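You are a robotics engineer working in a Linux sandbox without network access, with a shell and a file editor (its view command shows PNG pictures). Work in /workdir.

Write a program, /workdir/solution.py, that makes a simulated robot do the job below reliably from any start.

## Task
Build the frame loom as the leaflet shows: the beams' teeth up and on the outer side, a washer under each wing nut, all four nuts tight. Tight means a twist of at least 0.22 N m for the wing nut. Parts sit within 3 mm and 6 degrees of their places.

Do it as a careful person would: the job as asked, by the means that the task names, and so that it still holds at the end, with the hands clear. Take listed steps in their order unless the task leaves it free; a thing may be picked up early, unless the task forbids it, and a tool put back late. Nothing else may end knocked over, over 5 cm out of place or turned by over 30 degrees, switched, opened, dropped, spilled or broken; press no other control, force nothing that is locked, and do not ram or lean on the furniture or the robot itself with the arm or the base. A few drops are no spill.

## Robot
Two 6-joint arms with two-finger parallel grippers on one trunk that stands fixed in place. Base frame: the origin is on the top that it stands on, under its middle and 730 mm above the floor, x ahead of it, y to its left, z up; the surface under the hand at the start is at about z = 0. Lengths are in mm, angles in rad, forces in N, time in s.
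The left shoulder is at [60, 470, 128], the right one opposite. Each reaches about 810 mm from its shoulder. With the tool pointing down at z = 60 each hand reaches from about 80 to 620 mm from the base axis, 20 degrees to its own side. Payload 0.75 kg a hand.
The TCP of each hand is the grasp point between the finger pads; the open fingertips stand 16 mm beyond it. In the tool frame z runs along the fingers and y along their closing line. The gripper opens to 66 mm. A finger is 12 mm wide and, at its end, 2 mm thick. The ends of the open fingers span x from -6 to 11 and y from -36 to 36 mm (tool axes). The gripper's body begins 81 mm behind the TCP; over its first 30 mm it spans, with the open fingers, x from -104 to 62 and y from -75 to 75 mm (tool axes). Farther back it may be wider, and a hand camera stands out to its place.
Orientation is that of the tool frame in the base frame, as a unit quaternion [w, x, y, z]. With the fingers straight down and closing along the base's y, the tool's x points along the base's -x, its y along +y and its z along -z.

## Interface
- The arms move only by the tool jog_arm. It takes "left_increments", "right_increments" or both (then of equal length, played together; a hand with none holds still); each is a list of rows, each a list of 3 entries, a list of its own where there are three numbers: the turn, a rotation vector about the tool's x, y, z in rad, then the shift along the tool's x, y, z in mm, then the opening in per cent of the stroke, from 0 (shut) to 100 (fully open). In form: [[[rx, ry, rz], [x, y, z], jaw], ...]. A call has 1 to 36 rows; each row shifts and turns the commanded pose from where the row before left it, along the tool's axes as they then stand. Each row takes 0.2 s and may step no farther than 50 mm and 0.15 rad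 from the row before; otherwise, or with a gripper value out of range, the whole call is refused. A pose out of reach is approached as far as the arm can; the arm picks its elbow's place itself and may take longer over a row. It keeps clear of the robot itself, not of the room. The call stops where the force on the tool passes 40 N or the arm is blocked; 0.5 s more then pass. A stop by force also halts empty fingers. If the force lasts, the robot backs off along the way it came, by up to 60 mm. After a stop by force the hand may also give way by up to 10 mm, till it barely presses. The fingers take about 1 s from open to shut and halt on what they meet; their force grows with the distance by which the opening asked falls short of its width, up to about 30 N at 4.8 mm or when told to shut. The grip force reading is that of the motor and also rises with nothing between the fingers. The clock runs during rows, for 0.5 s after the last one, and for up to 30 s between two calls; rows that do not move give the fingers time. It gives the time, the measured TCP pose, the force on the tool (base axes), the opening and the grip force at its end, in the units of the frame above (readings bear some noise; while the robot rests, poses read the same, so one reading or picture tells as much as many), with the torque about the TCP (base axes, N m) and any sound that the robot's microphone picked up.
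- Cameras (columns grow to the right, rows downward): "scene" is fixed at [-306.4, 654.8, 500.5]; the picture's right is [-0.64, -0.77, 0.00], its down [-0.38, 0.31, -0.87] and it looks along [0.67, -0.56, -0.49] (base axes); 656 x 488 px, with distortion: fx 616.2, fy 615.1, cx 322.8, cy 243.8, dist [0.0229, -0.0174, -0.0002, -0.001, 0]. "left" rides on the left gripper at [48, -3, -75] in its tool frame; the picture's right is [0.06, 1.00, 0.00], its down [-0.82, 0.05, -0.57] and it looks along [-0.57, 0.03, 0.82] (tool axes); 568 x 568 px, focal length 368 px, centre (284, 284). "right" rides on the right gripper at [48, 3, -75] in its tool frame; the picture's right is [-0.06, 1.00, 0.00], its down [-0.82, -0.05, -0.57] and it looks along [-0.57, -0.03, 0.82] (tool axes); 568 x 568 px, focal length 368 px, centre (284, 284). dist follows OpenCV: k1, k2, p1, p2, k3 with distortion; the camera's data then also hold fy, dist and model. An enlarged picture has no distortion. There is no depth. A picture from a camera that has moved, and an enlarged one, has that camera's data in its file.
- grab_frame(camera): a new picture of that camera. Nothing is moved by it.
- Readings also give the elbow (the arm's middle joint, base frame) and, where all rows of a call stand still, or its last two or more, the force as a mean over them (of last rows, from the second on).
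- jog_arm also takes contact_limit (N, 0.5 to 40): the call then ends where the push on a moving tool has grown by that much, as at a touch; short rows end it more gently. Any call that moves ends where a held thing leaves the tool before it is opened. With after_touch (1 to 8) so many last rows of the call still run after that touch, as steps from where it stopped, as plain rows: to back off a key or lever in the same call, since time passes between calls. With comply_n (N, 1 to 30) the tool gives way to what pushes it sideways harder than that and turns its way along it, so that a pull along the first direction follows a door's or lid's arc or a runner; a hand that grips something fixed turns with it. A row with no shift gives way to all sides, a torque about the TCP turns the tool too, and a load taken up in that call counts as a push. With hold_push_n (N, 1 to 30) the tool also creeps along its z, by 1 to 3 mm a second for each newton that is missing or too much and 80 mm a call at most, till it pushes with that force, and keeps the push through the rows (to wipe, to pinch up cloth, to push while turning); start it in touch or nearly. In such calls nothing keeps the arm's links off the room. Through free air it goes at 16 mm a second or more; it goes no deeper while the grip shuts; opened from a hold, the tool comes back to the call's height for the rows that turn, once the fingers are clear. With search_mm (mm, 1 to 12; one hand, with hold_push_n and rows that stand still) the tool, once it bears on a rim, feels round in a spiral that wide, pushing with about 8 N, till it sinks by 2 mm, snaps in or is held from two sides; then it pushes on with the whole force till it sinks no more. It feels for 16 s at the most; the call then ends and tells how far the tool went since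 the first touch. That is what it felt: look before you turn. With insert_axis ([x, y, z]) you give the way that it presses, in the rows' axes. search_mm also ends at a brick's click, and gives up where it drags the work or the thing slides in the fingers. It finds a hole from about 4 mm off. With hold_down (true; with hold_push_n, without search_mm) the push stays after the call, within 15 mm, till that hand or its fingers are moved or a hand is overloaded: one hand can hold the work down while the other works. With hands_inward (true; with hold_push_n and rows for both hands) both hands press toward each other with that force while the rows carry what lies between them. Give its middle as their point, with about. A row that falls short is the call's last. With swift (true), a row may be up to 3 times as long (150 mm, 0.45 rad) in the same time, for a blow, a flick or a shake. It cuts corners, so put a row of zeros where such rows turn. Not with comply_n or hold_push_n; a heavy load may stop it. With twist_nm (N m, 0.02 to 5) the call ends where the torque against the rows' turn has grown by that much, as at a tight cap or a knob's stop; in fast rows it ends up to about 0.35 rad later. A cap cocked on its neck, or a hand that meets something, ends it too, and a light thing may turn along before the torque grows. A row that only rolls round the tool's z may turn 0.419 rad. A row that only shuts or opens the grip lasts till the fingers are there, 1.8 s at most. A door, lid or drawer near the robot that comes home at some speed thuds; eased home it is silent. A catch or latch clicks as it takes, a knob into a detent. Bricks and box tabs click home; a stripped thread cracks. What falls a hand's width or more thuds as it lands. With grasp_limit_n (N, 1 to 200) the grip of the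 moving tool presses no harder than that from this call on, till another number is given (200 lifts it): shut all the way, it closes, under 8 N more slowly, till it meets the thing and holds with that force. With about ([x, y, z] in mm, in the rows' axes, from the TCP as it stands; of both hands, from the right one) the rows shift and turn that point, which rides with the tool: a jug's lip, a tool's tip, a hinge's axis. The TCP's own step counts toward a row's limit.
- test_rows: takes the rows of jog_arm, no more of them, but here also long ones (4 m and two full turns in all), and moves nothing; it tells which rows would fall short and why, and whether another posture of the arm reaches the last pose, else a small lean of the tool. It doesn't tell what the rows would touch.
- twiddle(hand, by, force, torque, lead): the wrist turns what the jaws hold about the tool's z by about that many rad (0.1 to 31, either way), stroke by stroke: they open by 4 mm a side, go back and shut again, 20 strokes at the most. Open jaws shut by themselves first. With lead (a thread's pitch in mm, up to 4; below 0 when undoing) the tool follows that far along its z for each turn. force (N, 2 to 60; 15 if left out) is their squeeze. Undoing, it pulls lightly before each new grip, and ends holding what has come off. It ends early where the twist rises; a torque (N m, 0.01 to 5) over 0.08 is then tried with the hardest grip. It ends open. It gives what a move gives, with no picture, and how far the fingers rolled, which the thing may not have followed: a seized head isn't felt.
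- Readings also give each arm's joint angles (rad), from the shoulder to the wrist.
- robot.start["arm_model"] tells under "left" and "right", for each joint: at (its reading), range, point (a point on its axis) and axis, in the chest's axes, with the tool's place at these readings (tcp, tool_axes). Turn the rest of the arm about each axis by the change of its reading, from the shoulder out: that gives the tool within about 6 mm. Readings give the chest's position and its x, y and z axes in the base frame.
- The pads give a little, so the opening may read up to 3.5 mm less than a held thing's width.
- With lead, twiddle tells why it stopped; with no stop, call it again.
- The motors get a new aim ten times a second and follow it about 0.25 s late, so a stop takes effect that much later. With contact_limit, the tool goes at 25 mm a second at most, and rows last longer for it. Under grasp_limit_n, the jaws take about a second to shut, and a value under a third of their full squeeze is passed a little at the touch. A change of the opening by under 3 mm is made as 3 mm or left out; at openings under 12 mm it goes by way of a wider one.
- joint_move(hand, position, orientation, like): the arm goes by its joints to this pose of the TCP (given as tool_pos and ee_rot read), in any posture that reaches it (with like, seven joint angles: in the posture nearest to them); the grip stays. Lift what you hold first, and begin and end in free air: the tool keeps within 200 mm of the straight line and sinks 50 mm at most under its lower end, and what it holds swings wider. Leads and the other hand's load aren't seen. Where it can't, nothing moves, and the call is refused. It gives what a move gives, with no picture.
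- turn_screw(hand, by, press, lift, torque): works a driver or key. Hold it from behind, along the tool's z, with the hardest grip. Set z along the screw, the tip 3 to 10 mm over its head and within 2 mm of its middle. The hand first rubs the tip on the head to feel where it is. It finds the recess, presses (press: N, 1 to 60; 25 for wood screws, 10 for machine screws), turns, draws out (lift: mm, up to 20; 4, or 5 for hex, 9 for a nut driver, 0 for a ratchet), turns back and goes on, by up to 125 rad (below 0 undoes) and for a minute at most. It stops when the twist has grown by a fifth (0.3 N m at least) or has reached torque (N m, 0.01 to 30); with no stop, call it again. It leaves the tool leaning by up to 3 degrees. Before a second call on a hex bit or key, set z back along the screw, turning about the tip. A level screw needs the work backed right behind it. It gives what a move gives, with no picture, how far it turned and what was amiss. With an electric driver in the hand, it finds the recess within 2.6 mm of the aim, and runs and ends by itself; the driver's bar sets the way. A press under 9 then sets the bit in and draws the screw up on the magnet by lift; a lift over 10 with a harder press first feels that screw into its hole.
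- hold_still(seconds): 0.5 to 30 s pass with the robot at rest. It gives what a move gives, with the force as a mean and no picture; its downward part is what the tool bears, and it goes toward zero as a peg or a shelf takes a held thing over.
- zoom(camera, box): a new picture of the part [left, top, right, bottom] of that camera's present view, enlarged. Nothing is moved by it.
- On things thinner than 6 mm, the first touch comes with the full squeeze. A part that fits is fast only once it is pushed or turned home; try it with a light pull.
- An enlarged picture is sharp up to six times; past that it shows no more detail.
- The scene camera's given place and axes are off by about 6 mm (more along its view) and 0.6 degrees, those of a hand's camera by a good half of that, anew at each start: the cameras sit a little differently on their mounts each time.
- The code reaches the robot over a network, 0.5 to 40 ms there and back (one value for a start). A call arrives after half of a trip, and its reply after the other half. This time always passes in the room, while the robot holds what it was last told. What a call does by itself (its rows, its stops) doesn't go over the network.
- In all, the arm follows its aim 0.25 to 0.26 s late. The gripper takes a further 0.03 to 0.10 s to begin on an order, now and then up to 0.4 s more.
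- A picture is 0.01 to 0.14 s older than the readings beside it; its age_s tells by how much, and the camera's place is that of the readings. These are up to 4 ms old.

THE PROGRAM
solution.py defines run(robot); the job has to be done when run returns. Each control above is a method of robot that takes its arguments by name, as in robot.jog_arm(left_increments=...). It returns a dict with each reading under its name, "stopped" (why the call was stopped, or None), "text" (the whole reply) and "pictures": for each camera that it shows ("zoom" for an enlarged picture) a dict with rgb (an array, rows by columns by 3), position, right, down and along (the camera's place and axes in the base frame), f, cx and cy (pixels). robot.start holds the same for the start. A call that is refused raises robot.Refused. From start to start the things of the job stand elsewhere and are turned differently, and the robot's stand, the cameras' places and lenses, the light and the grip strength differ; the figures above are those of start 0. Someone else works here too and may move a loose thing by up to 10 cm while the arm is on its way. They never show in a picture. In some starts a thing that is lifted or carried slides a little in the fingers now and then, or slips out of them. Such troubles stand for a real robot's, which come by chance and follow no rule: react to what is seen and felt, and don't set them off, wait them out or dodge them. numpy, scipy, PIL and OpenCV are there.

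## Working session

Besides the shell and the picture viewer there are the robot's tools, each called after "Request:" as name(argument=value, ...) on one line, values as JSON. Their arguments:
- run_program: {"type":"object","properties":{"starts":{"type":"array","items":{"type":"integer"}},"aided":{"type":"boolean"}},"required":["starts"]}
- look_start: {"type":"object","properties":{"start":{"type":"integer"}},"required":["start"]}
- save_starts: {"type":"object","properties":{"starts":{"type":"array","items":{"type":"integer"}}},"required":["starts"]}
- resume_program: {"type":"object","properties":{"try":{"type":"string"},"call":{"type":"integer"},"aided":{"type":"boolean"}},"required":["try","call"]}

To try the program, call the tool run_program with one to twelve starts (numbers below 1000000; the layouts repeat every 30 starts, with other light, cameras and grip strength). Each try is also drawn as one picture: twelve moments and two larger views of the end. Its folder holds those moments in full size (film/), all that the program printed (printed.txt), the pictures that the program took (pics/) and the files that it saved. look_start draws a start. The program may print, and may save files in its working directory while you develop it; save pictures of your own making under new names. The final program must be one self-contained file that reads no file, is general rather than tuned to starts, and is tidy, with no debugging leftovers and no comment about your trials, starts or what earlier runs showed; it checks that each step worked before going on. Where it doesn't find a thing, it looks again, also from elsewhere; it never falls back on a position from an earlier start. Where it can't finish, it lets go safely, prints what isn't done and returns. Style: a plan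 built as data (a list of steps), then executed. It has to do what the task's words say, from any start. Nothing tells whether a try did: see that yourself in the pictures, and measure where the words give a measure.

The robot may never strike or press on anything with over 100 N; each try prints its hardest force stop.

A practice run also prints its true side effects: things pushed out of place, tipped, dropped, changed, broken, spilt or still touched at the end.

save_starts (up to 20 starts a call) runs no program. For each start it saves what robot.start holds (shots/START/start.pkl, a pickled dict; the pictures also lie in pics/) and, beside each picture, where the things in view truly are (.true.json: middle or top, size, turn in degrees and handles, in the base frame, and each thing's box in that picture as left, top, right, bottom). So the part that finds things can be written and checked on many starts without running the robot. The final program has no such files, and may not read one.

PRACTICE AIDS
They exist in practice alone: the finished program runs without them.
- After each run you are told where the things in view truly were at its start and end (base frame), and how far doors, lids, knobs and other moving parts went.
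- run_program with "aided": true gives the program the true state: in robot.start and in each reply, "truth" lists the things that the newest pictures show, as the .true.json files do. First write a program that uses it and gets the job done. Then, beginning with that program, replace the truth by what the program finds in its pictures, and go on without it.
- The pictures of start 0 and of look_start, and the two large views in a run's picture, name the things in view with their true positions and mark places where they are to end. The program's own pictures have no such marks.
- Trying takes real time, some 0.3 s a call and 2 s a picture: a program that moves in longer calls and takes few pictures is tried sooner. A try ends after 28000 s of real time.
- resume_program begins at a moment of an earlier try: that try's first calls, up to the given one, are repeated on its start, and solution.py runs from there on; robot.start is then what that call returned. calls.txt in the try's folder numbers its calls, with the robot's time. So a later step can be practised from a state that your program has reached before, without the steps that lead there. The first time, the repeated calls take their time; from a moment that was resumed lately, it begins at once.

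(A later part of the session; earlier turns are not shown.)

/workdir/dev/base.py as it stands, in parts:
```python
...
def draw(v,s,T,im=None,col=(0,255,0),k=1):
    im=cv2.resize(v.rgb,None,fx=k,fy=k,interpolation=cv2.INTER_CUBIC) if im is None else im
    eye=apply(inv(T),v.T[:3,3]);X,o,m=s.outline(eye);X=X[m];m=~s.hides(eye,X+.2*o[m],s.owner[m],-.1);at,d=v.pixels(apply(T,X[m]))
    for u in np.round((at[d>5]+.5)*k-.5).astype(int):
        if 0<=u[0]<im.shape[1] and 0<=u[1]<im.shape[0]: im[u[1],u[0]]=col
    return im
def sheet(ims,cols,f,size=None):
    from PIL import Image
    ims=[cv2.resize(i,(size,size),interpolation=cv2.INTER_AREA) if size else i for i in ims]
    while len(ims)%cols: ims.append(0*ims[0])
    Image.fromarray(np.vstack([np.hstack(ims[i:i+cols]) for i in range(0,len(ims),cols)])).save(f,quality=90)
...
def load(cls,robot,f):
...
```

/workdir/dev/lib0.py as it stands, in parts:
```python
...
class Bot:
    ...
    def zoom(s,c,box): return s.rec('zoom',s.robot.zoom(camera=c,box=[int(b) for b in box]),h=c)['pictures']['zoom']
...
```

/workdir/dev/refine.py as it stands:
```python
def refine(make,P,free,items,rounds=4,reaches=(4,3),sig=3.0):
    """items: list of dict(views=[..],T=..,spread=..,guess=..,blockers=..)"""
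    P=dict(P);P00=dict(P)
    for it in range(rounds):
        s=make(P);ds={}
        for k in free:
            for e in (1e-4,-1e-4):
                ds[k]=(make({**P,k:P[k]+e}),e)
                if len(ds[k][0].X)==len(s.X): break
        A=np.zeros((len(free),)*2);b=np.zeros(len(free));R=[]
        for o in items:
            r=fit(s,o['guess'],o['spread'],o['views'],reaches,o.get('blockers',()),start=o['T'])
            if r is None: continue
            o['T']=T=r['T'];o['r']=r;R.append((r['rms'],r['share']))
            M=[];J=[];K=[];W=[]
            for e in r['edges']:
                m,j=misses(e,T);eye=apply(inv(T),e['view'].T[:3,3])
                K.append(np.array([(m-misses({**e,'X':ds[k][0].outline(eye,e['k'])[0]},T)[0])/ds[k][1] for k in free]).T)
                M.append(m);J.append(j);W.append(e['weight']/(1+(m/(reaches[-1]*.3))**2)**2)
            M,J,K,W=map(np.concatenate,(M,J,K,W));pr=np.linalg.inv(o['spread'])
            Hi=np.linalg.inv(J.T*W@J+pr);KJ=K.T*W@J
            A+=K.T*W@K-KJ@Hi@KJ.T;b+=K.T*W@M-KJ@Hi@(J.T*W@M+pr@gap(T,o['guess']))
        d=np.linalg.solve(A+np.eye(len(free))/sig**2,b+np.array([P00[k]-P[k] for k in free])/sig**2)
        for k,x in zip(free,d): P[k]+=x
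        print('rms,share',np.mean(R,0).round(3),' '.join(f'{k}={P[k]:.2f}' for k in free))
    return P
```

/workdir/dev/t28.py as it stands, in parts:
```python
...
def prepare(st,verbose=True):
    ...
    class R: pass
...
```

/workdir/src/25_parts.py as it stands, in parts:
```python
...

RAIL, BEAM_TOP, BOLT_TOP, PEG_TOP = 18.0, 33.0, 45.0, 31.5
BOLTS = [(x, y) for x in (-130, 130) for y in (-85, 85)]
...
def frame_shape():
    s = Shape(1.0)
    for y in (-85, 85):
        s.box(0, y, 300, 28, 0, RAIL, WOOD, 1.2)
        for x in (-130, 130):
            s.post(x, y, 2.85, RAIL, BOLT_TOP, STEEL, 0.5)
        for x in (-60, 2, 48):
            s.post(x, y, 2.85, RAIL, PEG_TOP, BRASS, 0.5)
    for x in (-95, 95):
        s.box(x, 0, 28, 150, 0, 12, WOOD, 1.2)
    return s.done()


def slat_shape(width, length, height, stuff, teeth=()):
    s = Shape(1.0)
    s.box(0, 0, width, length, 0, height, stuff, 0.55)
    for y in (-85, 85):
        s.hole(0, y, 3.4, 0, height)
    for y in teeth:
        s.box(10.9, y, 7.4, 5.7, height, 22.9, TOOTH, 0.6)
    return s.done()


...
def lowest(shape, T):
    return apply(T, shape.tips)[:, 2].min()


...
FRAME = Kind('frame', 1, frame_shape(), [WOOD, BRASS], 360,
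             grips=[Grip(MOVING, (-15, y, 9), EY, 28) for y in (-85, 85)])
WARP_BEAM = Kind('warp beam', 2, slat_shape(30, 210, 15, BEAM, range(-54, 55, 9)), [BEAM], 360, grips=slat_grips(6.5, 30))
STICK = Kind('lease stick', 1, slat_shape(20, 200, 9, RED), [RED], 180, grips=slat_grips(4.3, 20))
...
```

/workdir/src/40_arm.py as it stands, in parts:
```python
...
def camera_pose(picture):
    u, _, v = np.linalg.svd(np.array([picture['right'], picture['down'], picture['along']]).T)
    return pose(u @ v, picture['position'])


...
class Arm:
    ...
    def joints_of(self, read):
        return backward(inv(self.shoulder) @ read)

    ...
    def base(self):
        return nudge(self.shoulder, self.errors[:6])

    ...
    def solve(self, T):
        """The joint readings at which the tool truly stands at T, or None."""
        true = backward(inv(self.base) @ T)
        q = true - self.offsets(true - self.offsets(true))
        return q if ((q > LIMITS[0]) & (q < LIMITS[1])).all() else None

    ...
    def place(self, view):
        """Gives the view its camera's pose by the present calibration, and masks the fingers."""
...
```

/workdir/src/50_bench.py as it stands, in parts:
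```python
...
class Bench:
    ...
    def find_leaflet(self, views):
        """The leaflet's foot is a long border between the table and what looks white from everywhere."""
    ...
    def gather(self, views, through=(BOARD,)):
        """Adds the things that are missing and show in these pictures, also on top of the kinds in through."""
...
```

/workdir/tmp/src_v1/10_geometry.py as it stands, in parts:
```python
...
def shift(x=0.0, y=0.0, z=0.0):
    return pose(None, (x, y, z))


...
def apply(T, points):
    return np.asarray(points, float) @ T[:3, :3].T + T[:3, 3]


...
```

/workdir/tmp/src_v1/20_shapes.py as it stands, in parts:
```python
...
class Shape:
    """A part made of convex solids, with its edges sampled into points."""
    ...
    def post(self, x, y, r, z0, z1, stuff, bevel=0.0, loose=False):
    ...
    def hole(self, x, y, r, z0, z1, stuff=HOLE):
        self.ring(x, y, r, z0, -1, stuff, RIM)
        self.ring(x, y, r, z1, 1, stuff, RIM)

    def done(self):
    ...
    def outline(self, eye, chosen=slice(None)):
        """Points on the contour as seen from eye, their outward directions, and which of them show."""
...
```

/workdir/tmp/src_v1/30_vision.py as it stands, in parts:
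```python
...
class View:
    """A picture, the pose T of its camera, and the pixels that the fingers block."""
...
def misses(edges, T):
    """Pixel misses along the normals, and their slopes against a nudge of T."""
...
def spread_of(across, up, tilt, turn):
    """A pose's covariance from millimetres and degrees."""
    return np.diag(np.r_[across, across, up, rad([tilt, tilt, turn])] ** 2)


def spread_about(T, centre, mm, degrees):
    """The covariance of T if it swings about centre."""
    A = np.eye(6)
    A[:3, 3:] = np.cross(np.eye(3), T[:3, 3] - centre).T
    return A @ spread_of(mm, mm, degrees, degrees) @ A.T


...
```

View /workdir/tmp/a.jpg

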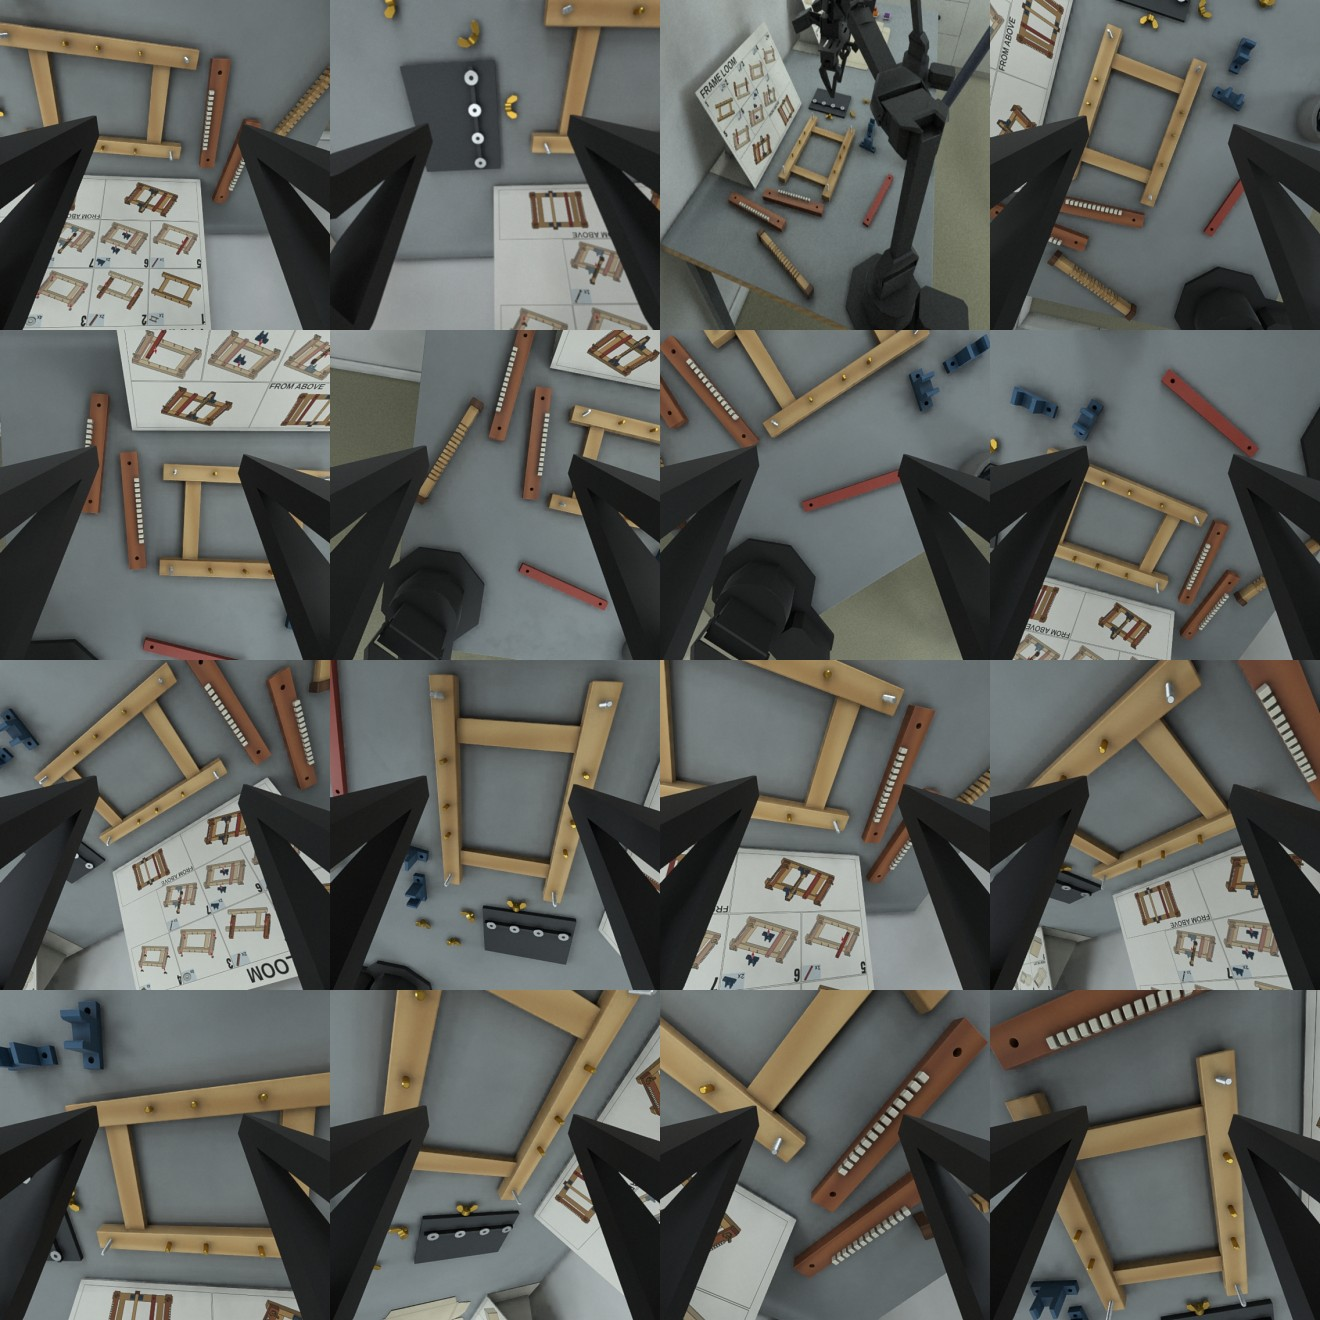

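```bash
cd /workdir && cat dev/off.py; head -c 1500 dev/t28.py; echo; head -c 1200 dev/t29.py; echo; cat runs/017_start1/pics/320_zoom.json
```

```text
import sys; sys.path.insert(0,'/workdir/dev')
from lib0 import *
import json,glob
from PIL import Image
def load(f):
    p=json.load(open(f.replace('.png','.json')))
    p={k:(np.array(v) if isinstance(v,list) else v) for k,v in p.items()}
    p['rgb']=np.array(Image.open(f).convert('RGB'));return p
def rect(p,c,yaw,z,w,h,s,grid=10):
    u,v=np.meshgrid((np.arange(int(w*s))+.5)/s-w/2,h/2-(np.arange(int(h*s))+.5)/s)
    X=np.stack([u,v,0*u],-1)@Rz(np.radians(yaw)).T+[c[0],c[1],z]
    m=(proj(p,X)-.5).astype(np.float32)
    im=cv2.remap(p['rgb'],m[...,0],m[...,1],cv2.INTER_CUBIC)
    o=im.copy()
    for x in range(-int(w/2/grid)*grid,int(w/2)+1,grid):
        cv2.line(o,(int((x+w/2)*s),0),(int((x+w/2)*s),im.shape[0]),(0,255,255) if x%50==0 else (0,120,255),1)
    for y in range(-int(h/2/grid)*grid,int(h/2)+1,grid):
        cv2.line(o,(0,int((h/2-y)*s)),(im.shape[1],int((h/2-y)*s)),(0,255,255) if y%50==0 else (0,120,255),1)
    return cv2.addWeighted(im,.7,o,.3,0)
def save(im,f): Image.fromarray(im).save(f)
exec(open('/workdir/dev/base.py').read())
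def prepare(st,verbose=True):
    run=f'012_start{st}';truth,start=pickle.load(open(f'runs/{run}/truth.pkl','rb'))
    class R: pass
    R.start=start;b=Bench();A={};V={};t=time.time()
    for side in ('left','right'):
        a=A[side]=Arm(R,side);a.grey=loadviews(run,'survey',a)[0].grey
        V[side]=loadviews(run,'survey',a);b.sight_fingers(a,V[side])
        for v in V[side]: b.sight_marks(a,v,(FRAME,STICK,BAR) if side=='left' else (BOARD,FRAME,STICK))
    res=calibrate(b.sights)
    if verbose: print(st,'%.1fs'%(time.time()-t),[round(x[1],2) for x in TRACE if x[0]=='finger'][-2:],' '.join('%s%.0f'%(s.thing.kind.name[:1] if s.thing else '\nF',r) for s,r in zip(b.sights,res)))
    return b,A,[A[s].place(v) for s in A for v in V[s]],truth
if __name__=='__main__':
  for st in map(int,sys.argv[1:]):
    b,A,V,truth=prepare(st,False);t=time.time();TRACE.clear();b.find_leaflet(V);print('%.2f'%TRACE[0][1],TRACE[0][2][:2,3],end=' ');b.gather(V);print(st,'%.1fs'%(time.time()-t),end=' ')
    for t in b.things[1:]:
        g=min([u for u in truth if u['name'].endswith(t.kind.name)] or [dict(centre=(0,0,0),yaw=0)],key=lambda u:norm(t.middle-u['centre']));print(t.kind.name.split()[-1][:3],*(t.middle-g['centre']).round().astype(int),'/%d'%round(deg(wrap(yaw_of(t.T)-rad(g['yaw'])))),end='; ')
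    print('MISSING',[k.name for k in KINDS if b.missing(k)])

exec(open('/workdir/dev/t28.py').read().split('if __name')[0])
for st in (19,8,24,10,21):
    b,A,V,truth=prepare(st,False);b.find_leaflet(V);L=b.all(LEAFLET)[0]
    f=Fit(L.shape,L.T,spread_of(15,1,3,3),V,15,b.blockers(L));g=[u['centre'] for u in truth if u['name']=='leaflet']
    print(st,'%.2f'%f.share,f.T[:3,3],deg(rot_log(f.T[:3,:3])),g)

{"position": [25.8, 295.2, 102.1], "right": [0.7033, 0.7073, -0.0709], "down": [0.3952, -0.3062, 0.8661], "along": [0.5908, -0.6372, -0.4949], "f": 1991.1, "cx": 248.8, "cy": -232.6, "age_s": 0.038}
```

```bash
cd /workdir && cat > dev/refine2.py <<'E'
exec(open('/workdir/dev/t28.py').read().split('if __name')[0])
def refine(make,P,free,items,rounds=4,mm=2,sig=3.0):
    P=dict(P);P00=dict(P)
    for it in range(rounds):
        s=make(P);ds={}
        for k in free:
            for e in (1e-4,-1e-4):
                ds[k]=(make({**P,k:P[k]+e}),e)
                if len(ds[k][0].X)==len(s.X): break
        A=np.zeros((len(free),)*2);b=np.zeros(len(free));R=[]
        for o in items:
            f=Fit(s,o['T'],o['spread'],o['views'],mm,o.get('blockers',()))
            for v in o['views']: v.cache.clear()
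            if f.count<20: continue
            o['T']=T=f.T;o['f']=f
            M=[];J=[];K=[];W=[]
            for e in f.edges:
                m,j=misses(e,T);eye=apply(inv(T),e['view'].T[:3,3])
                K.append(np.array([(m-misses({**e,'X':ds[k][0].outline(eye,e['k'])[0]},T)[0])/ds[k][1] for k in free]).T)
                M.append(m);J.append(j);W.append(e['weight']/(1+(m/(e['leeway']*.8))**2)**2)
            M,J,K,W=map(np.concatenate,(M,J,K,W));pr=np.linalg.inv(o['spread']);R.append((np.sqrt((W*M*M).sum()/W.sum()),f.share))
            Hi=np.linalg.inv(J.T*W@J+pr);KJ=K.T*W@J
            A+=K.T*W@K-KJ@Hi@KJ.T;b+=K.T*W@M-KJ@Hi@(J.T*W@M)
        d=np.linalg.solve(A+np.eye(len(free))/sig**2,b+np.array([P00[k]-P[k] for k in free])/sig**2)
        for k,x in zip(free,d): P[k]+=x
        print('rms,share',np.mean(R,0).round(3),' '.join(f'{k}={P[k]:.2f}' for k in free))
    return P
def picview(f,grey=None):
    from PIL import Image
    p=json.load(open(f.replace('.png','.json')));p['rgb']=np.array(Image.open(f).convert('RGB'));v=View(p,grey);v.T=camera_pose(p);return v
E
cat > dev/t31.py <<'E'
exec(open('/workdir/dev/refine2.py').read())
def make(P):
    s=Shape(1.0)
    for y in (-85,85):
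        s.box(0,y,P['L'],P['W'],P['z0'],20,WOOD,P['bev'])
        for x in(-130,130): s.post(x,y,P['rb'],20,P['bolt'],STEEL,P['bb'])
        for x in(-60,2,48): s.post(x,y,P['rp'],20,P['peg'],BRASS,.5)
    for x in(-1,1): s.box(x*P['cx'],0,P['cw'],150,P['c0'],P['c1'],WOOD,P['bev'])
    return s.done()
P=dict(L=300,W=28,z0=2,bev=1.2,rb=2.85,rp=2.85,bolt=45,peg=33.5,cx=95,cw=28,c0=2,c1=14,bb=.5)
for st in (1,8,24,10):
    b,A,V,truth=prepare(st,False);F=b.all(FRAME)[0];items=[]
    for v in V:
        T=shift(z=-2)@F.T;sp=spread_about(T,v.T[:3,3],3,.3);f=Fit(make(P),T,sp,[v],4);v.cache.clear()
        if f.share>.7 and f.count>150 and v.T[2,3]<290: items.append(dict(T=f.T,spread=sp,views=[v]))
    print(st,len(items));refine(make,P,['L','W','z0','rb','rp','bolt','peg','cx','cw','c0','c1'],items,3)
E
python3 dev/t31.py
```

```text
1 16
rms,share [0.23 0.94] L=299.87 W=28.11 z0=2.11 rb=2.79 rp=2.82 bolt=44.98 peg=33.27 cx=94.97 cw=27.88 c0=1.91 c1=13.83
rms,share [0.21 0.95] L=299.77 W=28.12 z0=2.12 rb=2.75 rp=2.80 bolt=44.89 peg=33.48 cx=94.95 cw=27.85 c0=1.87 c1=13.80
rms,share [0.21 0.95] L=299.72 W=28.12 z0=2.10 rb=2.73 rp=2.79 bolt=44.83 peg=33.54 cx=94.94 cw=27.85 c0=1.84 c1=13.77
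8 16
rms,share [0.23 0.94] L=299.71 W=28.04 z0=1.94 rb=2.79 rp=2.80 bolt=44.70 peg=33.27 cx=94.91 cw=27.82 c0=1.71 c1=13.70
rms,share [0.2  0.94] L=299.62 W=28.05 z0=1.94 rb=2.76 rp=2.79 bolt=44.61 peg=33.38 cx=94.87 cw=27.78 c0=1.65 c1=13.65
rms,share [0.2  0.94] L=299.57 W=28.02 z0=1.89 rb=2.74 rp=2.78 bolt=44.49 peg=33.37 cx=94.85 cw=27.76 c0=1.58 c1=13.60
24 15
rms,share [0.23 0.94] L=299.71 W=28.03 z0=1.92 rb=2.81 rp=2.84 bolt=44.62 peg=33.28 cx=94.93 cw=27.86 c0=1.60 c1=13.60
rms,share [0.19 0.94] L=299.62 W=28.02 z0=1.90 rb=2.79 rp=2.83 bolt=44.37 peg=33.37 cx=94.90 cw=27.83 c0=1.48 c1=13.49
rms,share [0.19 0.94] L=299.54 W=27.99 z0=1.83 rb=2.78 rp=2.82 bolt=44.25 peg=33.31 cx=94.90 cw=27.82 c0=1.38 c1=13.42
10 15
rms,share [0.23 0.93] L=299.75 W=27.95 z0=1.90 rb=2.77 rp=2.85 bolt=44.63 peg=33.23 cx=94.97 cw=27.82 c0=1.56 c1=13.60
rms,share [0.2  0.93] L=299.64 W=27.92 z0=1.85 rb=2.73 rp=2.85 bolt=44.45 peg=33.27 cx=94.95 cw=27.79 c0=1.44 c1=13.48
rms,share [0.2  0.93] L=299.63 W=27.90 z0=1.82 rb=2.72 rp=2.84 bolt=44.41 peg=33.26 cx=94.95 cw=27.78 c0=1.39 c1=13.43
```

```bash
cd /workdir && python3 - <<'E'
import re
p='src/25_parts.py';s=open(p).read()
s=s.replace("RAIL, BEAM_TOP, BOLT_TOP, PEG_TOP = 18.0, 33.0, 45.0, 31.5","RAIL, BEAM_TOP, BOLT_TOP, PEG_TOP = 20.0, 35.0, 45.0, 33.6")
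s=s.replace("s.box(0, y, 300, 28, 0, RAIL, WOOD, 1.2)","s.box(0, y, 300, 28, 2, RAIL, WOOD, 1.2)")
s=s.replace("s.box(x, 0, 28, 150, 0, 12, WOOD, 1.2)","s.box(x, 0, 28, 150, 2, 14, WOOD, 1.2)")
open(p,'w').write(s)
E
cat > dev/t31.py <<'E'
exec(open('/workdir/dev/refine2.py').read())
def make(P):
    s=Shape(1.0)
    s.box(0,0,P['W'],P['L'],0,P['h'],BEAM,P['bev'])
    for y in(-85,85): s.hole(0,y,P['r'],0,P['h'])
    for y in range(-54,55,9): s.box(P['tx'],y,P['tw'],P['tl'],P['h'],P['th'],TOOTH,.6)
    return s.done()
P=dict(W=30,L=210,h=15,bev=.55,r=3.4,tx=10.9,tw=7.4,tl=5.7,th=22.9)
for st in (1,8,24,10):
    b,A,V,truth=prepare(st,False);b.find_leaflet(V);b.gather(V);items=[]
    print([ (t.kind.name[-5:],round(lowest(t.shape,t.T),1)) for t in b.things[1:]])
    for F in b.all(WARP_BEAM):
      for v in V:
        T=F.T;sp=spread_about(T,v.T[:3,3],3,.3);f=Fit(make(P),T,sp,[v],4);v.cache.clear()
        if f.share>.7 and f.count>150 and v.T[2,3]<330: items.append(dict(T=f.T,spread=sp,views=[v]))
    print(st,len(items));refine(make,P,['W','L','h','r','tx','tw','tl','th'],items,3,sig=1)
E
python3 dev/t31.py
```

```text
[('frame', np.float64(2.0)), ('stick', np.float64(0.0)), ('e bar', np.float64(0.0)), ('board', np.float64(0.0)), ('aflet', np.float64(4.5)), (' beam', np.float64(-0.0)), (' beam', np.float64(-0.0)), ('block', np.float64(-0.2)), ('block', np.float64(-0.2)), ('g nut', np.float64(-0.0)), ('g nut', np.float64(-0.0)), ('g nut', np.float64(-0.1)), ('g nut', np.float64(-0.0)), ('asher', np.float64(16.0)), ('asher', np.float64(16.0)), ('asher', np.float64(15.9)), ('asher', np.float64(16.0))]
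1 6
rms,share [0.32 0.92] W=30.03 L=209.77 h=15.37 r=3.39 tx=11.06 tw=7.81 tl=5.74 th=22.92
rms,share [0.22 0.93] W=30.02 L=209.79 h=15.48 r=3.40 tx=11.11 tw=7.90 tl=5.77 th=22.97
rms,share [0.21 0.93] W=30.02 L=209.79 h=15.52 r=3.40 tx=11.12 tw=7.93 tl=5.79 th=22.98
[('frame', np.float64(2.0)), ('stick', np.float64(0.0)), ('e bar', np.float64(0.0)), ('board', np.float64(0.0)), ('aflet', np.float64(4.4)), (' beam', np.float64(-1.1)), (' beam', np.float64(0.0)), ('block', np.float64(-0.2)), ('block', np.float64(-0.4)), ('g nut', np.float64(7.9)), ('g nut', np.float64(-0.0)), ('g nut', np.float64(-0.1)), ('g nut', np.float64(-0.5)), ('asher', np.float64(16.0)), ('asher', np.float64(16.0)), ('asher', np.float64(15.9)), ('asher', np.float64(15.9))]
8 2
rms,share [0.24 0.99] W=30.10 L=209.78 h=15.29 r=3.25 tx=11.20 tw=7.85 tl=5.64 th=23.14
rms,share [0.16 0.99] W=30.12 L=209.80 h=15.33 r=3.24 tx=11.24 tw=7.86 tl=5.66 th=23.20
rms,share [0.16 0.99] W=30.13 L=209.81 h=15.34 r=3.23 tx=11.24 tw=7.85 tl=5.66 th=23.22
[('frame', np.float64(2.0)), ('stick', np.float64(0.0)), ('e bar', np.float64(0.0)), ('board', np.float64(0.0)), ('aflet', np.float64(4.5)), (' beam', np.float64(0.2)), (' beam', np.float64(0.1)), ('block', np.float64(-0.1)), ('block', np.float64(-0.2)), ('g nut', np.float64(-0.3)), ('g nut', np.float64(-0.0)), ('g nut', np.float64(-0.1)), ('g nut', np.float64(-0.2)), ('asher', np.float64(16.0)), ('asher', np.float64(16.0)), ('asher', np.float64(15.9)), ('asher', np.float64(16.0))]
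24 7
rms,share [0.29 0.95] W=30.10 L=209.89 h=15.33 r=3.40 tx=11.14 tw=7.71 tl=5.65 th=23.22
rms,share [0.2  0.95] W=30.09 L=209.96 h=15.45 r=3.40 tx=11.20 tw=7.74 tl=5.64 th=23.35
rms,share [0.2  0.95] W=30.08 L=209.98 h=15.49 r=3.40 tx=11.22 tw=7.74 tl=5.64 th=23.40
[('frame', np.float64(2.0)), ('stick', np.float64(0.0)), ('e bar', np.float64(0.0)), ('board', np.float64(0.0)), ('aflet', np.float64(4.3)), (' beam', np.float64(-0.3)), (' beam', np.float64(-0.1)), ('block', np.float64(-0.1)), ('block', np.float64(-0.2)), ('g nut', np.float64(-0.1)), ('g nut', np.float64(-0.0)), ('g nut', np.float64(0.0)), ('g nut', np.float64(-0.2)), ('asher', np.float64(16.0)), ('asher', np.float64(16.0)), ('asher', np.float64(16.0)), ('asher', np.float64(16.0))]
10 6
rms,share [0.29 0.92] W=30.00 L=209.80 h=15.46 r=3.42 tx=11.14 tw=7.74 tl=5.65 th=23.26
rms,share [0.2  0.93] W=29.98 L=209.77 h=15.58 r=3.43 tx=11.17 tw=7.82 tl=5.66 th=23.22
rms,share [0.19 0.93] W=29.97 L=209.77 h=15.61 r=3.44 tx=11.18 tw=7.84 tl=5.66 th=23.22
```

```bash
cd /workdir && cat > dev/t31.py <<'E'
exec(open('/workdir/dev/refine2.py').read())
def make(P):
    s=Shape(1.0)
    s.box(0,0,P['W'],P['L'],0,P['h'],BEAM,P['bev'])
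    for y in(-85,85): s.hole(0,y,P['r'],0,P['h'])
    for y in range(-54,55,9): s.box(P['tx'],y,P['tw'],P['tl'],P['h'],P['th'],TOOTH,P['tb'])
    return s.done()
P=dict(W=30,L=210,h=16,bev=1.,r=3.4,tx=11.1,tw=7.8,tl=5.7,th=23,tb=.6)
def make2(P):
    s=Shape(1.0)
    s.box(0,0,P['W'],P['L'],0,P['h'],RED,P['bev'])
    for y in(-85,85): s.hole(0,y,P['r'],0,P['h'])
    return s.done()
P2=dict(W=20,L=200,h=9,bev=.55,r=3.4)
I=[];I2=[]
for st in (1,24,10,12):
    b,A,V,truth=prepare(st,False);b.find_leaflet(V);b.gather(V)
    for F in b.all(WARP_BEAM)+b.all(STICK):
      for v in V:
        T=F.T;sp=spread_about(T,v.T[:3,3],3,.3);f=Fit(F.shape,T,sp,[v],4);v.cache.clear()
        if f.share>.7 and f.count>100 and v.T[2,3]<350: (I if F.kind is WARP_BEAM else I2).append(dict(T=f.T,spread=sp,views=[v]))
print({u['name']:u['size'] for u in truth})
print(len(I),len(I2))
refine(make,P,['W','L','h','bev','r','tx','tw','tl','th','tb'],I,4,sig=1)
refine(make2,P2,['W','L','h','bev','r'],I2,4,sig=1)
E
python3 dev/t31.py
```

```text
Traceback (most recent call last):
  File "/workdir/dev/t31.py", line 17, in <module>
    b,A,V,truth=prepare(st,False);b.find_leaflet(V);b.gather(V)
                ~~~~~~~^^^^^^^^^^
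  File "<string>", line 3, in prepare
FileNotFoundError: [Errno 2] No such file or directory: 'runs/012_start12/truth.pkl'
```

```bash
cd /workdir && sed -i 's/(1,24,10,12)/(1,24,10,21)/' dev/t31.py && ls runs/012_start21 && python3 dev/t31.py
```

```text
calls.txt
film
film.png
pics
printed.txt
solution.py
truth.pkl
views.pklTraceback (most recent call last):
  File "/workdir/dev/t31.py", line 22, in <module>
    print({u['name']:u['size'] for u in truth})
                     ~^^^^^^^^
KeyError: 'size'
```

```bash
cd /workdir && sed -i "s/^print({u.*$//" dev/t31.py && python3 dev/t31.py; python3 -c "
import json
d=json.load(open('shots/1/pics/000_scene.true.json'))
print({u['name']:u['size'] for u in d['things']})
d=json.load(open('shots/5/pics/000_scene.true.json'))
print({u['name']:u['size'] for u in d['things']})"
```

```text
34 7
rms,share [0.26 0.9 ] W=29.94 L=209.73 h=15.43 bev=0.41 r=3.40 tx=11.17 tw=7.96 tl=5.75 th=23.10 tb=0.91
rms,share [0.23 0.91] W=29.92 L=209.66 h=15.29 bev=0.27 r=3.39 tx=11.20 tw=7.99 tl=5.77 th=23.19 tb=1.04
rms,share [0.22 0.91] W=29.92 L=209.64 h=15.26 bev=0.25 r=3.39 tx=11.22 tw=8.00 tl=5.78 th=23.24 tb=1.09
rms,share [0.22 0.91] W=29.93 L=209.64 h=15.26 bev=0.26 r=3.39 tx=11.23 tw=8.01 tl=5.79 th=23.29 tb=1.13
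rms,share [0.13 0.99] W=19.96 L=199.90 h=8.89 bev=0.47 r=3.43
rms,share [0.13 1.  ] W=19.95 L=199.87 h=8.86 bev=0.46 r=3.43
rms,share [0.13 1.  ] W=19.93 L=199.86 h=8.86 bev=0.45 r=3.43
rms,share [0.13 1.  ] W=19.93 L=199.85 h=8.86 bev=0.46 r=3.43
{'loom frame': [300.0, 198.0, 45.0], 'warp beam': [30.0, 210.0, 23.0], 'washer': [18.0, 18.0, 2.0], 'heddle block': [64.0, 20.0, 40.0], 'heddle bar': [24.0, 222.0, 24.0], 'lease stick': [20.0, 200.0, 9.0], 'wing nut': [35.0, 14.0, 18.0], 'parts board': [130.0, 170.0, 16.0], 'leaflet': [420.0, 193.0, 265.0]}
{'loom frame': [300.0, 198.0, 45.0], 'warp beam': [30.0, 210.0, 23.0], 'washer': [18.0, 18.0, 2.0], 'heddle block': [64.0, 20.0, 40.0], 'heddle bar': [24.0, 222.0, 24.0], 'lease stick': [20.0, 200.0, 9.0], 'wing nut': [35.0, 14.0, 18.0], 'parts board': [130.0, 170.0, 16.0]}
```

```bash
cd /workdir && cat > dev/t31.py <<'E'
exec(open('/workdir/dev/refine2.py').read())
class R: n=0
job=load(Loom,R,'/workdir/runs/014_start1/state_nut.pkl');L=job.left;F=job.frame
v=picview('/workdir/runs/017_start1/pics/320_zoom.png',L.grey);v.q=L.joints_of(v.T@inv(L.given_mount));v.opening=13;L.place(v)
T=shift(z=-2)@F.T
B=[t for t in job.all(WARP_BEAM)];b=min(B,key=lambda t:norm(t.middle-apply(F.T,[*BOLTS[2],0])))
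Tb=T@shift(z=2)@b.local
f=Fit(F.shape,T,spread_about(T,v.T[:3,3],3,.3),[v],4,[(b.shape,Tb)]);print(f.share,f.count,gap(T,f.T))
Tb=f.T@shift(z=2)@b.local
g=Fit(b.shape,Tb,spread_of(1,1,.1,.1),[v],3);print(g.share,g.count,fmt(inv(f.T)@g.T))
im=draw(v,F.shape,f.T,k=2);im=draw(v,b.shape,g.T,im,(255,0,255),k=2);sheet([im],1,'tmp/a.jpg')
E
python3 dev/t31.py
```

```text
0.9568965517241379 111 [-1.84  2.25  1.91  0.   -0.01  0.  ]
0.7774294670846394 248 (130.5 1.0 19.5|-0.2 0.0 -0.0)
```

View /workdir/tmp/a.jpg

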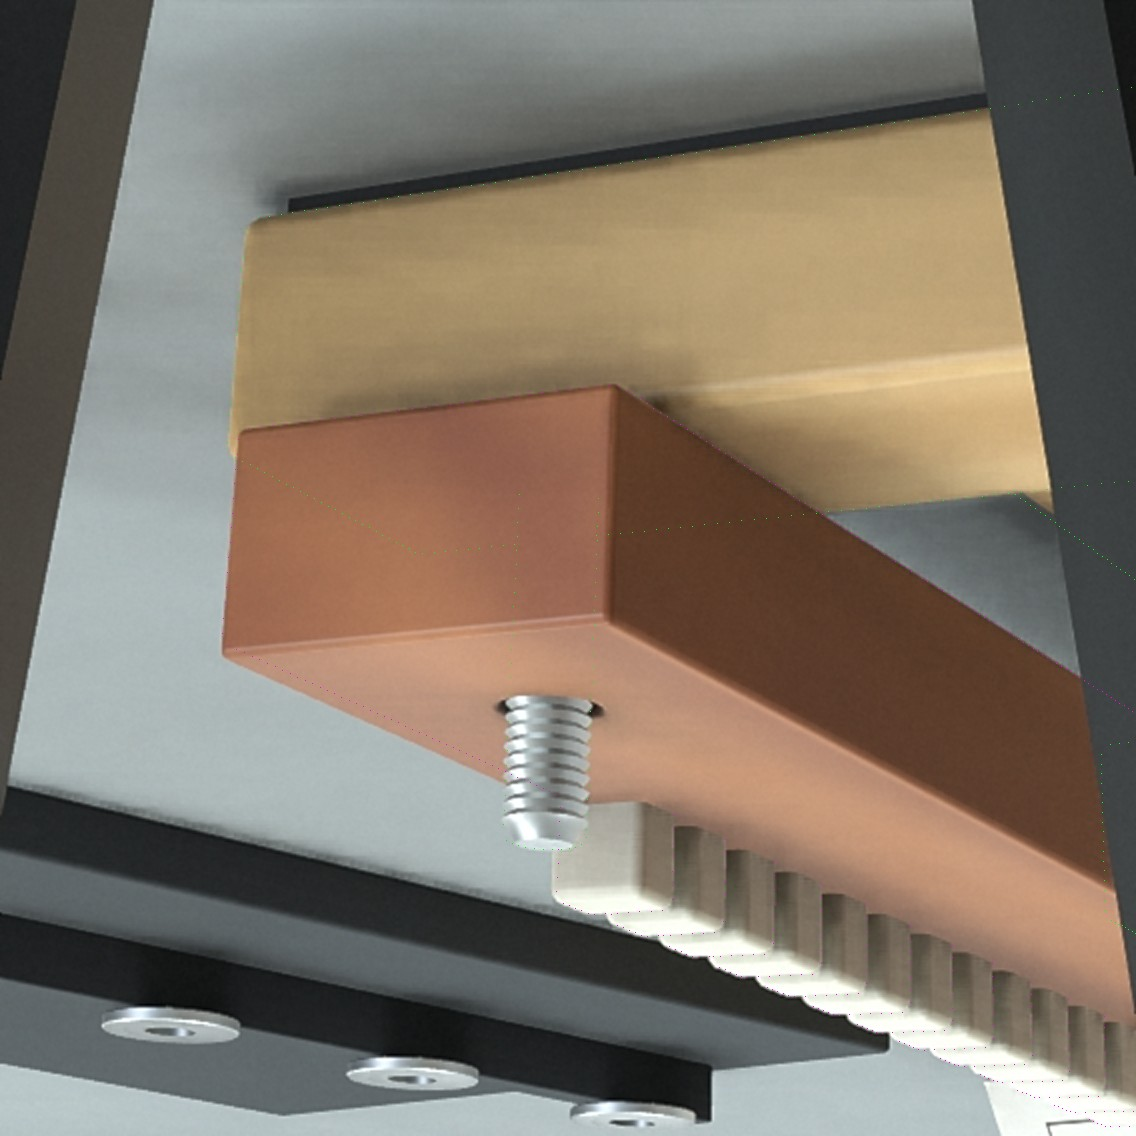

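```bash
cd /workdir && cat >> dev/t31.py <<'E'
def make(P):
    s=Shape(0.5)
    s.box(0,85,300,28,2,20,WOOD,1.2);s.box(0,-85,300,28,2,20,WOOD,1.2);s.box(95,0,28,150,2,14,WOOD,1.2)
    x,y=130+P['x'],P['y']
    s.box(x,y,30,210,20,20+P['h'],BEAM,.4)
    for yy in range(-54,55,9): s.box(x+11,y+yy,8,5.8,20+P['h'],20+P['th'],TOOTH,.9)
    s.post(130,-85,2.85,20,P['bolt'],STEEL,.9)
    s.hole(x,y-85,3.4,20,20+P['h'])
    return s.done()
P=dict(x=0,y=0,h=16,th=23,bolt=45)
it=[dict(T=f.T,spread=spread_about(f.T,v.T[:3,3],3,.2),views=[v])]
P=refine(make,P,['x','y','h','th','bolt'],it,5,mm=1.5,sig=1);print(it[0]['f'].share)
E
python3 dev/t31.py
```

```text
0.9568965517241379 111 [-1.84  2.25  1.91  0.   -0.01  0.  ]
0.7774294670846394 248 (130.5 1.0 19.5|-0.2 0.0 -0.0)
rms,share [0.52 0.92] x=0.24 y=0.61 h=15.78 th=22.79 bolt=44.96
rms,share [0.39 0.97] x=0.37 y=0.85 h=15.82 th=22.86 bolt=45.15
rms,share [0.35 0.96] x=0.39 y=0.92 h=15.85 th=22.90 bolt=45.19
rms,share [0.34 0.96] x=0.39 y=0.94 h=15.86 th=22.92 bolt=45.21
rms,share [0.34 0.96] x=0.40 y=0.95 h=15.87 th=22.93 bolt=45.22
0.9614035087719298
```

```bash
cd /workdir && python3 - <<'E'
p='src/25_parts.py';s=open(p).read()
s=s.replace("20.0, 35.0, 45.0, 33.6","20.0, 36.0, 45.0, 34.0")
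s=s.replace("BOLT_TOP, STEEL, 0.5)","BOLT_TOP, STEEL, 0.9)").replace("PEG_TOP, BRASS, 0.5)","PEG_TOP, BRASS, 0.9)")
s=s.replace("s.box(0, 0, width, length, 0, height, stuff, 0.55)","s.box(0, 0, width, length, 0, height, stuff, 0.5)")
s=s.replace("s.box(10.9, y, 7.4, 5.7, height, 22.9, TOOTH, 0.6)","s.box(11, y, 8, 5.8, height, 23, TOOTH, 0.9)")
s=s.replace("slat_shape(30, 210, 15,","slat_shape(30, 210, 16,")
s=s.replace("(-15, y, 9), EY, 28","(-15, y, 11), EY, 28")
open(p,'w').write(s)
E
grep -v "creep\|travel" runs/014_start1/log.txt | tail -22 | cut -c1-170; ls runs/014_start1/fits runs/014_start24/fits runs/014_start24/pics | tr '\n' ' '
cat > dev/t32.py <<'E'
exec(open('/workdir/dev/base.py').read())
from PIL import Image
fs=['runs/014_start1/pics/%d_zoom.png'%i for i in (264,276,284,295,296)]+sorted(glob.glob('runs/014_start24/pics/*zoom.png'))[-1:]
sheet([np.array(Image.open(f).convert('RGB')) for f in fs],3,'/workdir/tmp/a.jpg',480)
E
python3 dev/t32.py
```

```text
214 t289 in hand (0.3 0.3 15.0|126.5 126.5 -0.1)
215 t289 fit frame share 0.81 92 [0.28 0.21 -0.07 0.06 -0.05 0.07]
221 t295 PECK washer (0, 0) -4.93 [0.80 1.00 1.40]
223 t298 HOME 2.24 [-7.10 2.70 25.90]
227 t302 fit frame share 0.78 146 [0.15 -0.20 0.32 -0.21 0.13 -0.03]
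227 t302 fit washer share 0.98 93 [0.40 -1.11 -0.06 0.27 0.03 -0.03]
227 t302 CONFIRM washer True (0.1 -1.2 -0.1|0.3 -0.0 -0.0)
227 t302 SAVED washer1
227 t302 STAND wing nut left -36.00 18.32 [383.43 -73.83 6.93] -> (271.4 -3.5 2.2|17.9 -4.8 -29.7)
230 t305 fit wing nut share 0.82 195 [-0.75 -0.78 -1.36 -0.59 -1.47 -0.86]
235 t310 grip error (0.9 0.3 -0.6|-0.1 -0.0 -0.1)
236 t311 opening 33.50 35
241 t321 fit wing nut share 0.83 168 [0.27 0.24 -2.58 -0.91 -0.59 -1.67]
241 t321 in hand (-8.2 -0.1 21.4|-96.0 92.6 -47.9)
249 t330 fit wing nut share 0.57 125 [0.44 2.36 -0.71 4.01 0.99 0.47]
254 t335 grip error (0.3 0.4 0.2|0.1 0.0 -0.1)
255 t336 opening 12.70 14
259 t341 fit wing nut share 0.55 102 [0.73 0.12 -0.88 -0.18 0.31 2.03]
261 t341 fit wing nut share 0.56 107 [-0.14 -0.01 0.23 -0.06 0.07 -0.01]
261 t341 in hand (-0.9 -0.1 17.1|3.3 179.7 0.8)
262 t341 fit frame share 0.85 184 [-0.14 0.01 0.07 -0.04 0.37 -0.11]
263 t342 SAVED nut
runs/014_start1/fits: 0093.jpg 0103.jpg 0104.jpg 0115.jpg 0118.jpg 0129.jpg 0134.jpg 0145.jpg 0146.jpg 0156.jpg 0157.jpg 0169.jpg 0173.jpg 0184.jpg 0193.jpg 0203.jpg 0204.jpg 0214.jpg 0215.jpg 0227.jpg 0230.jpg 0241.jpg 0249.jpg 0259.jpg 0261.jpg 0262.jpg  runs/014_start24/fits: 0093.jpg 0103.jpg 0104.jpg 0115.jpg 0119.jpg 0130.jpg 0139.jpg 0150.jpg 0155.jpg 0165.jpg 0166.jpg 0178.jpg 0182.jpg 0193.jpg 0202.jpg 0212.jpg 0213.jpg 0225.jpg 0229.jpg  runs/014_start24/pics: 000_left.json 000_left.png 000_right.json 000_right.png 000_scene.json 000_scene.png 006_left.json 006_left.png 011_left.json 011_left.png 014_left.json 014_left.png 018_left.json 018_left.png 022_left.json 022_left.png 025_left.json 025_left.png 029_left.json 029_left.png 033_left.json 033_left.png 036_left.json 036_left.png 040_left.json 040_left.png 043_left.json 043_left.png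 047_left.json 047_left.png 051_left.json 051_left.png 054_left.json 054_left.png 060_right.json 060_right.png 065_right.json 065_right.png 068_right.json 068_right.png 072_right.json 072_right.png 076_right.json 076_right.png 079_right.json 079_right.png 083_right.json 083_right.png 086_right.json 086_right.png 090_right.json 090_right.png 093_right.json 093_right.png 097_right.json 097_right.png 100_right.json 100_right.png 104_right.json 104_right.png 107_right.json 107_right.png 113_zoom.json 113_zoom.png 124_zoom.json 124_zoom.png 125_zoom.json 125_zoom.png 137_zoom.json 137_zoom.png 142_zoom.json 142_zoom.png 154_zoom.json 154_zoom.png 164_zoom.json 164_zoom.png 176_left.json 176_left.png 181_zoom.json 181_zoom.png 192_zoom.json 192_zoom.png 193_zoom.json 193_zoom.png 206_zoom.json 206_zoom.png 210_zoom.json 210_zoom.png 222_zoom.json 222_zoom.png 232_zoom.json 232_zoom.png 243_zoom.json 243_zoom.png 244_zoom.json 244_zoom.png 256_zoom.json 256_zoom.png 261_zoom.json 261_zoom.png 
```

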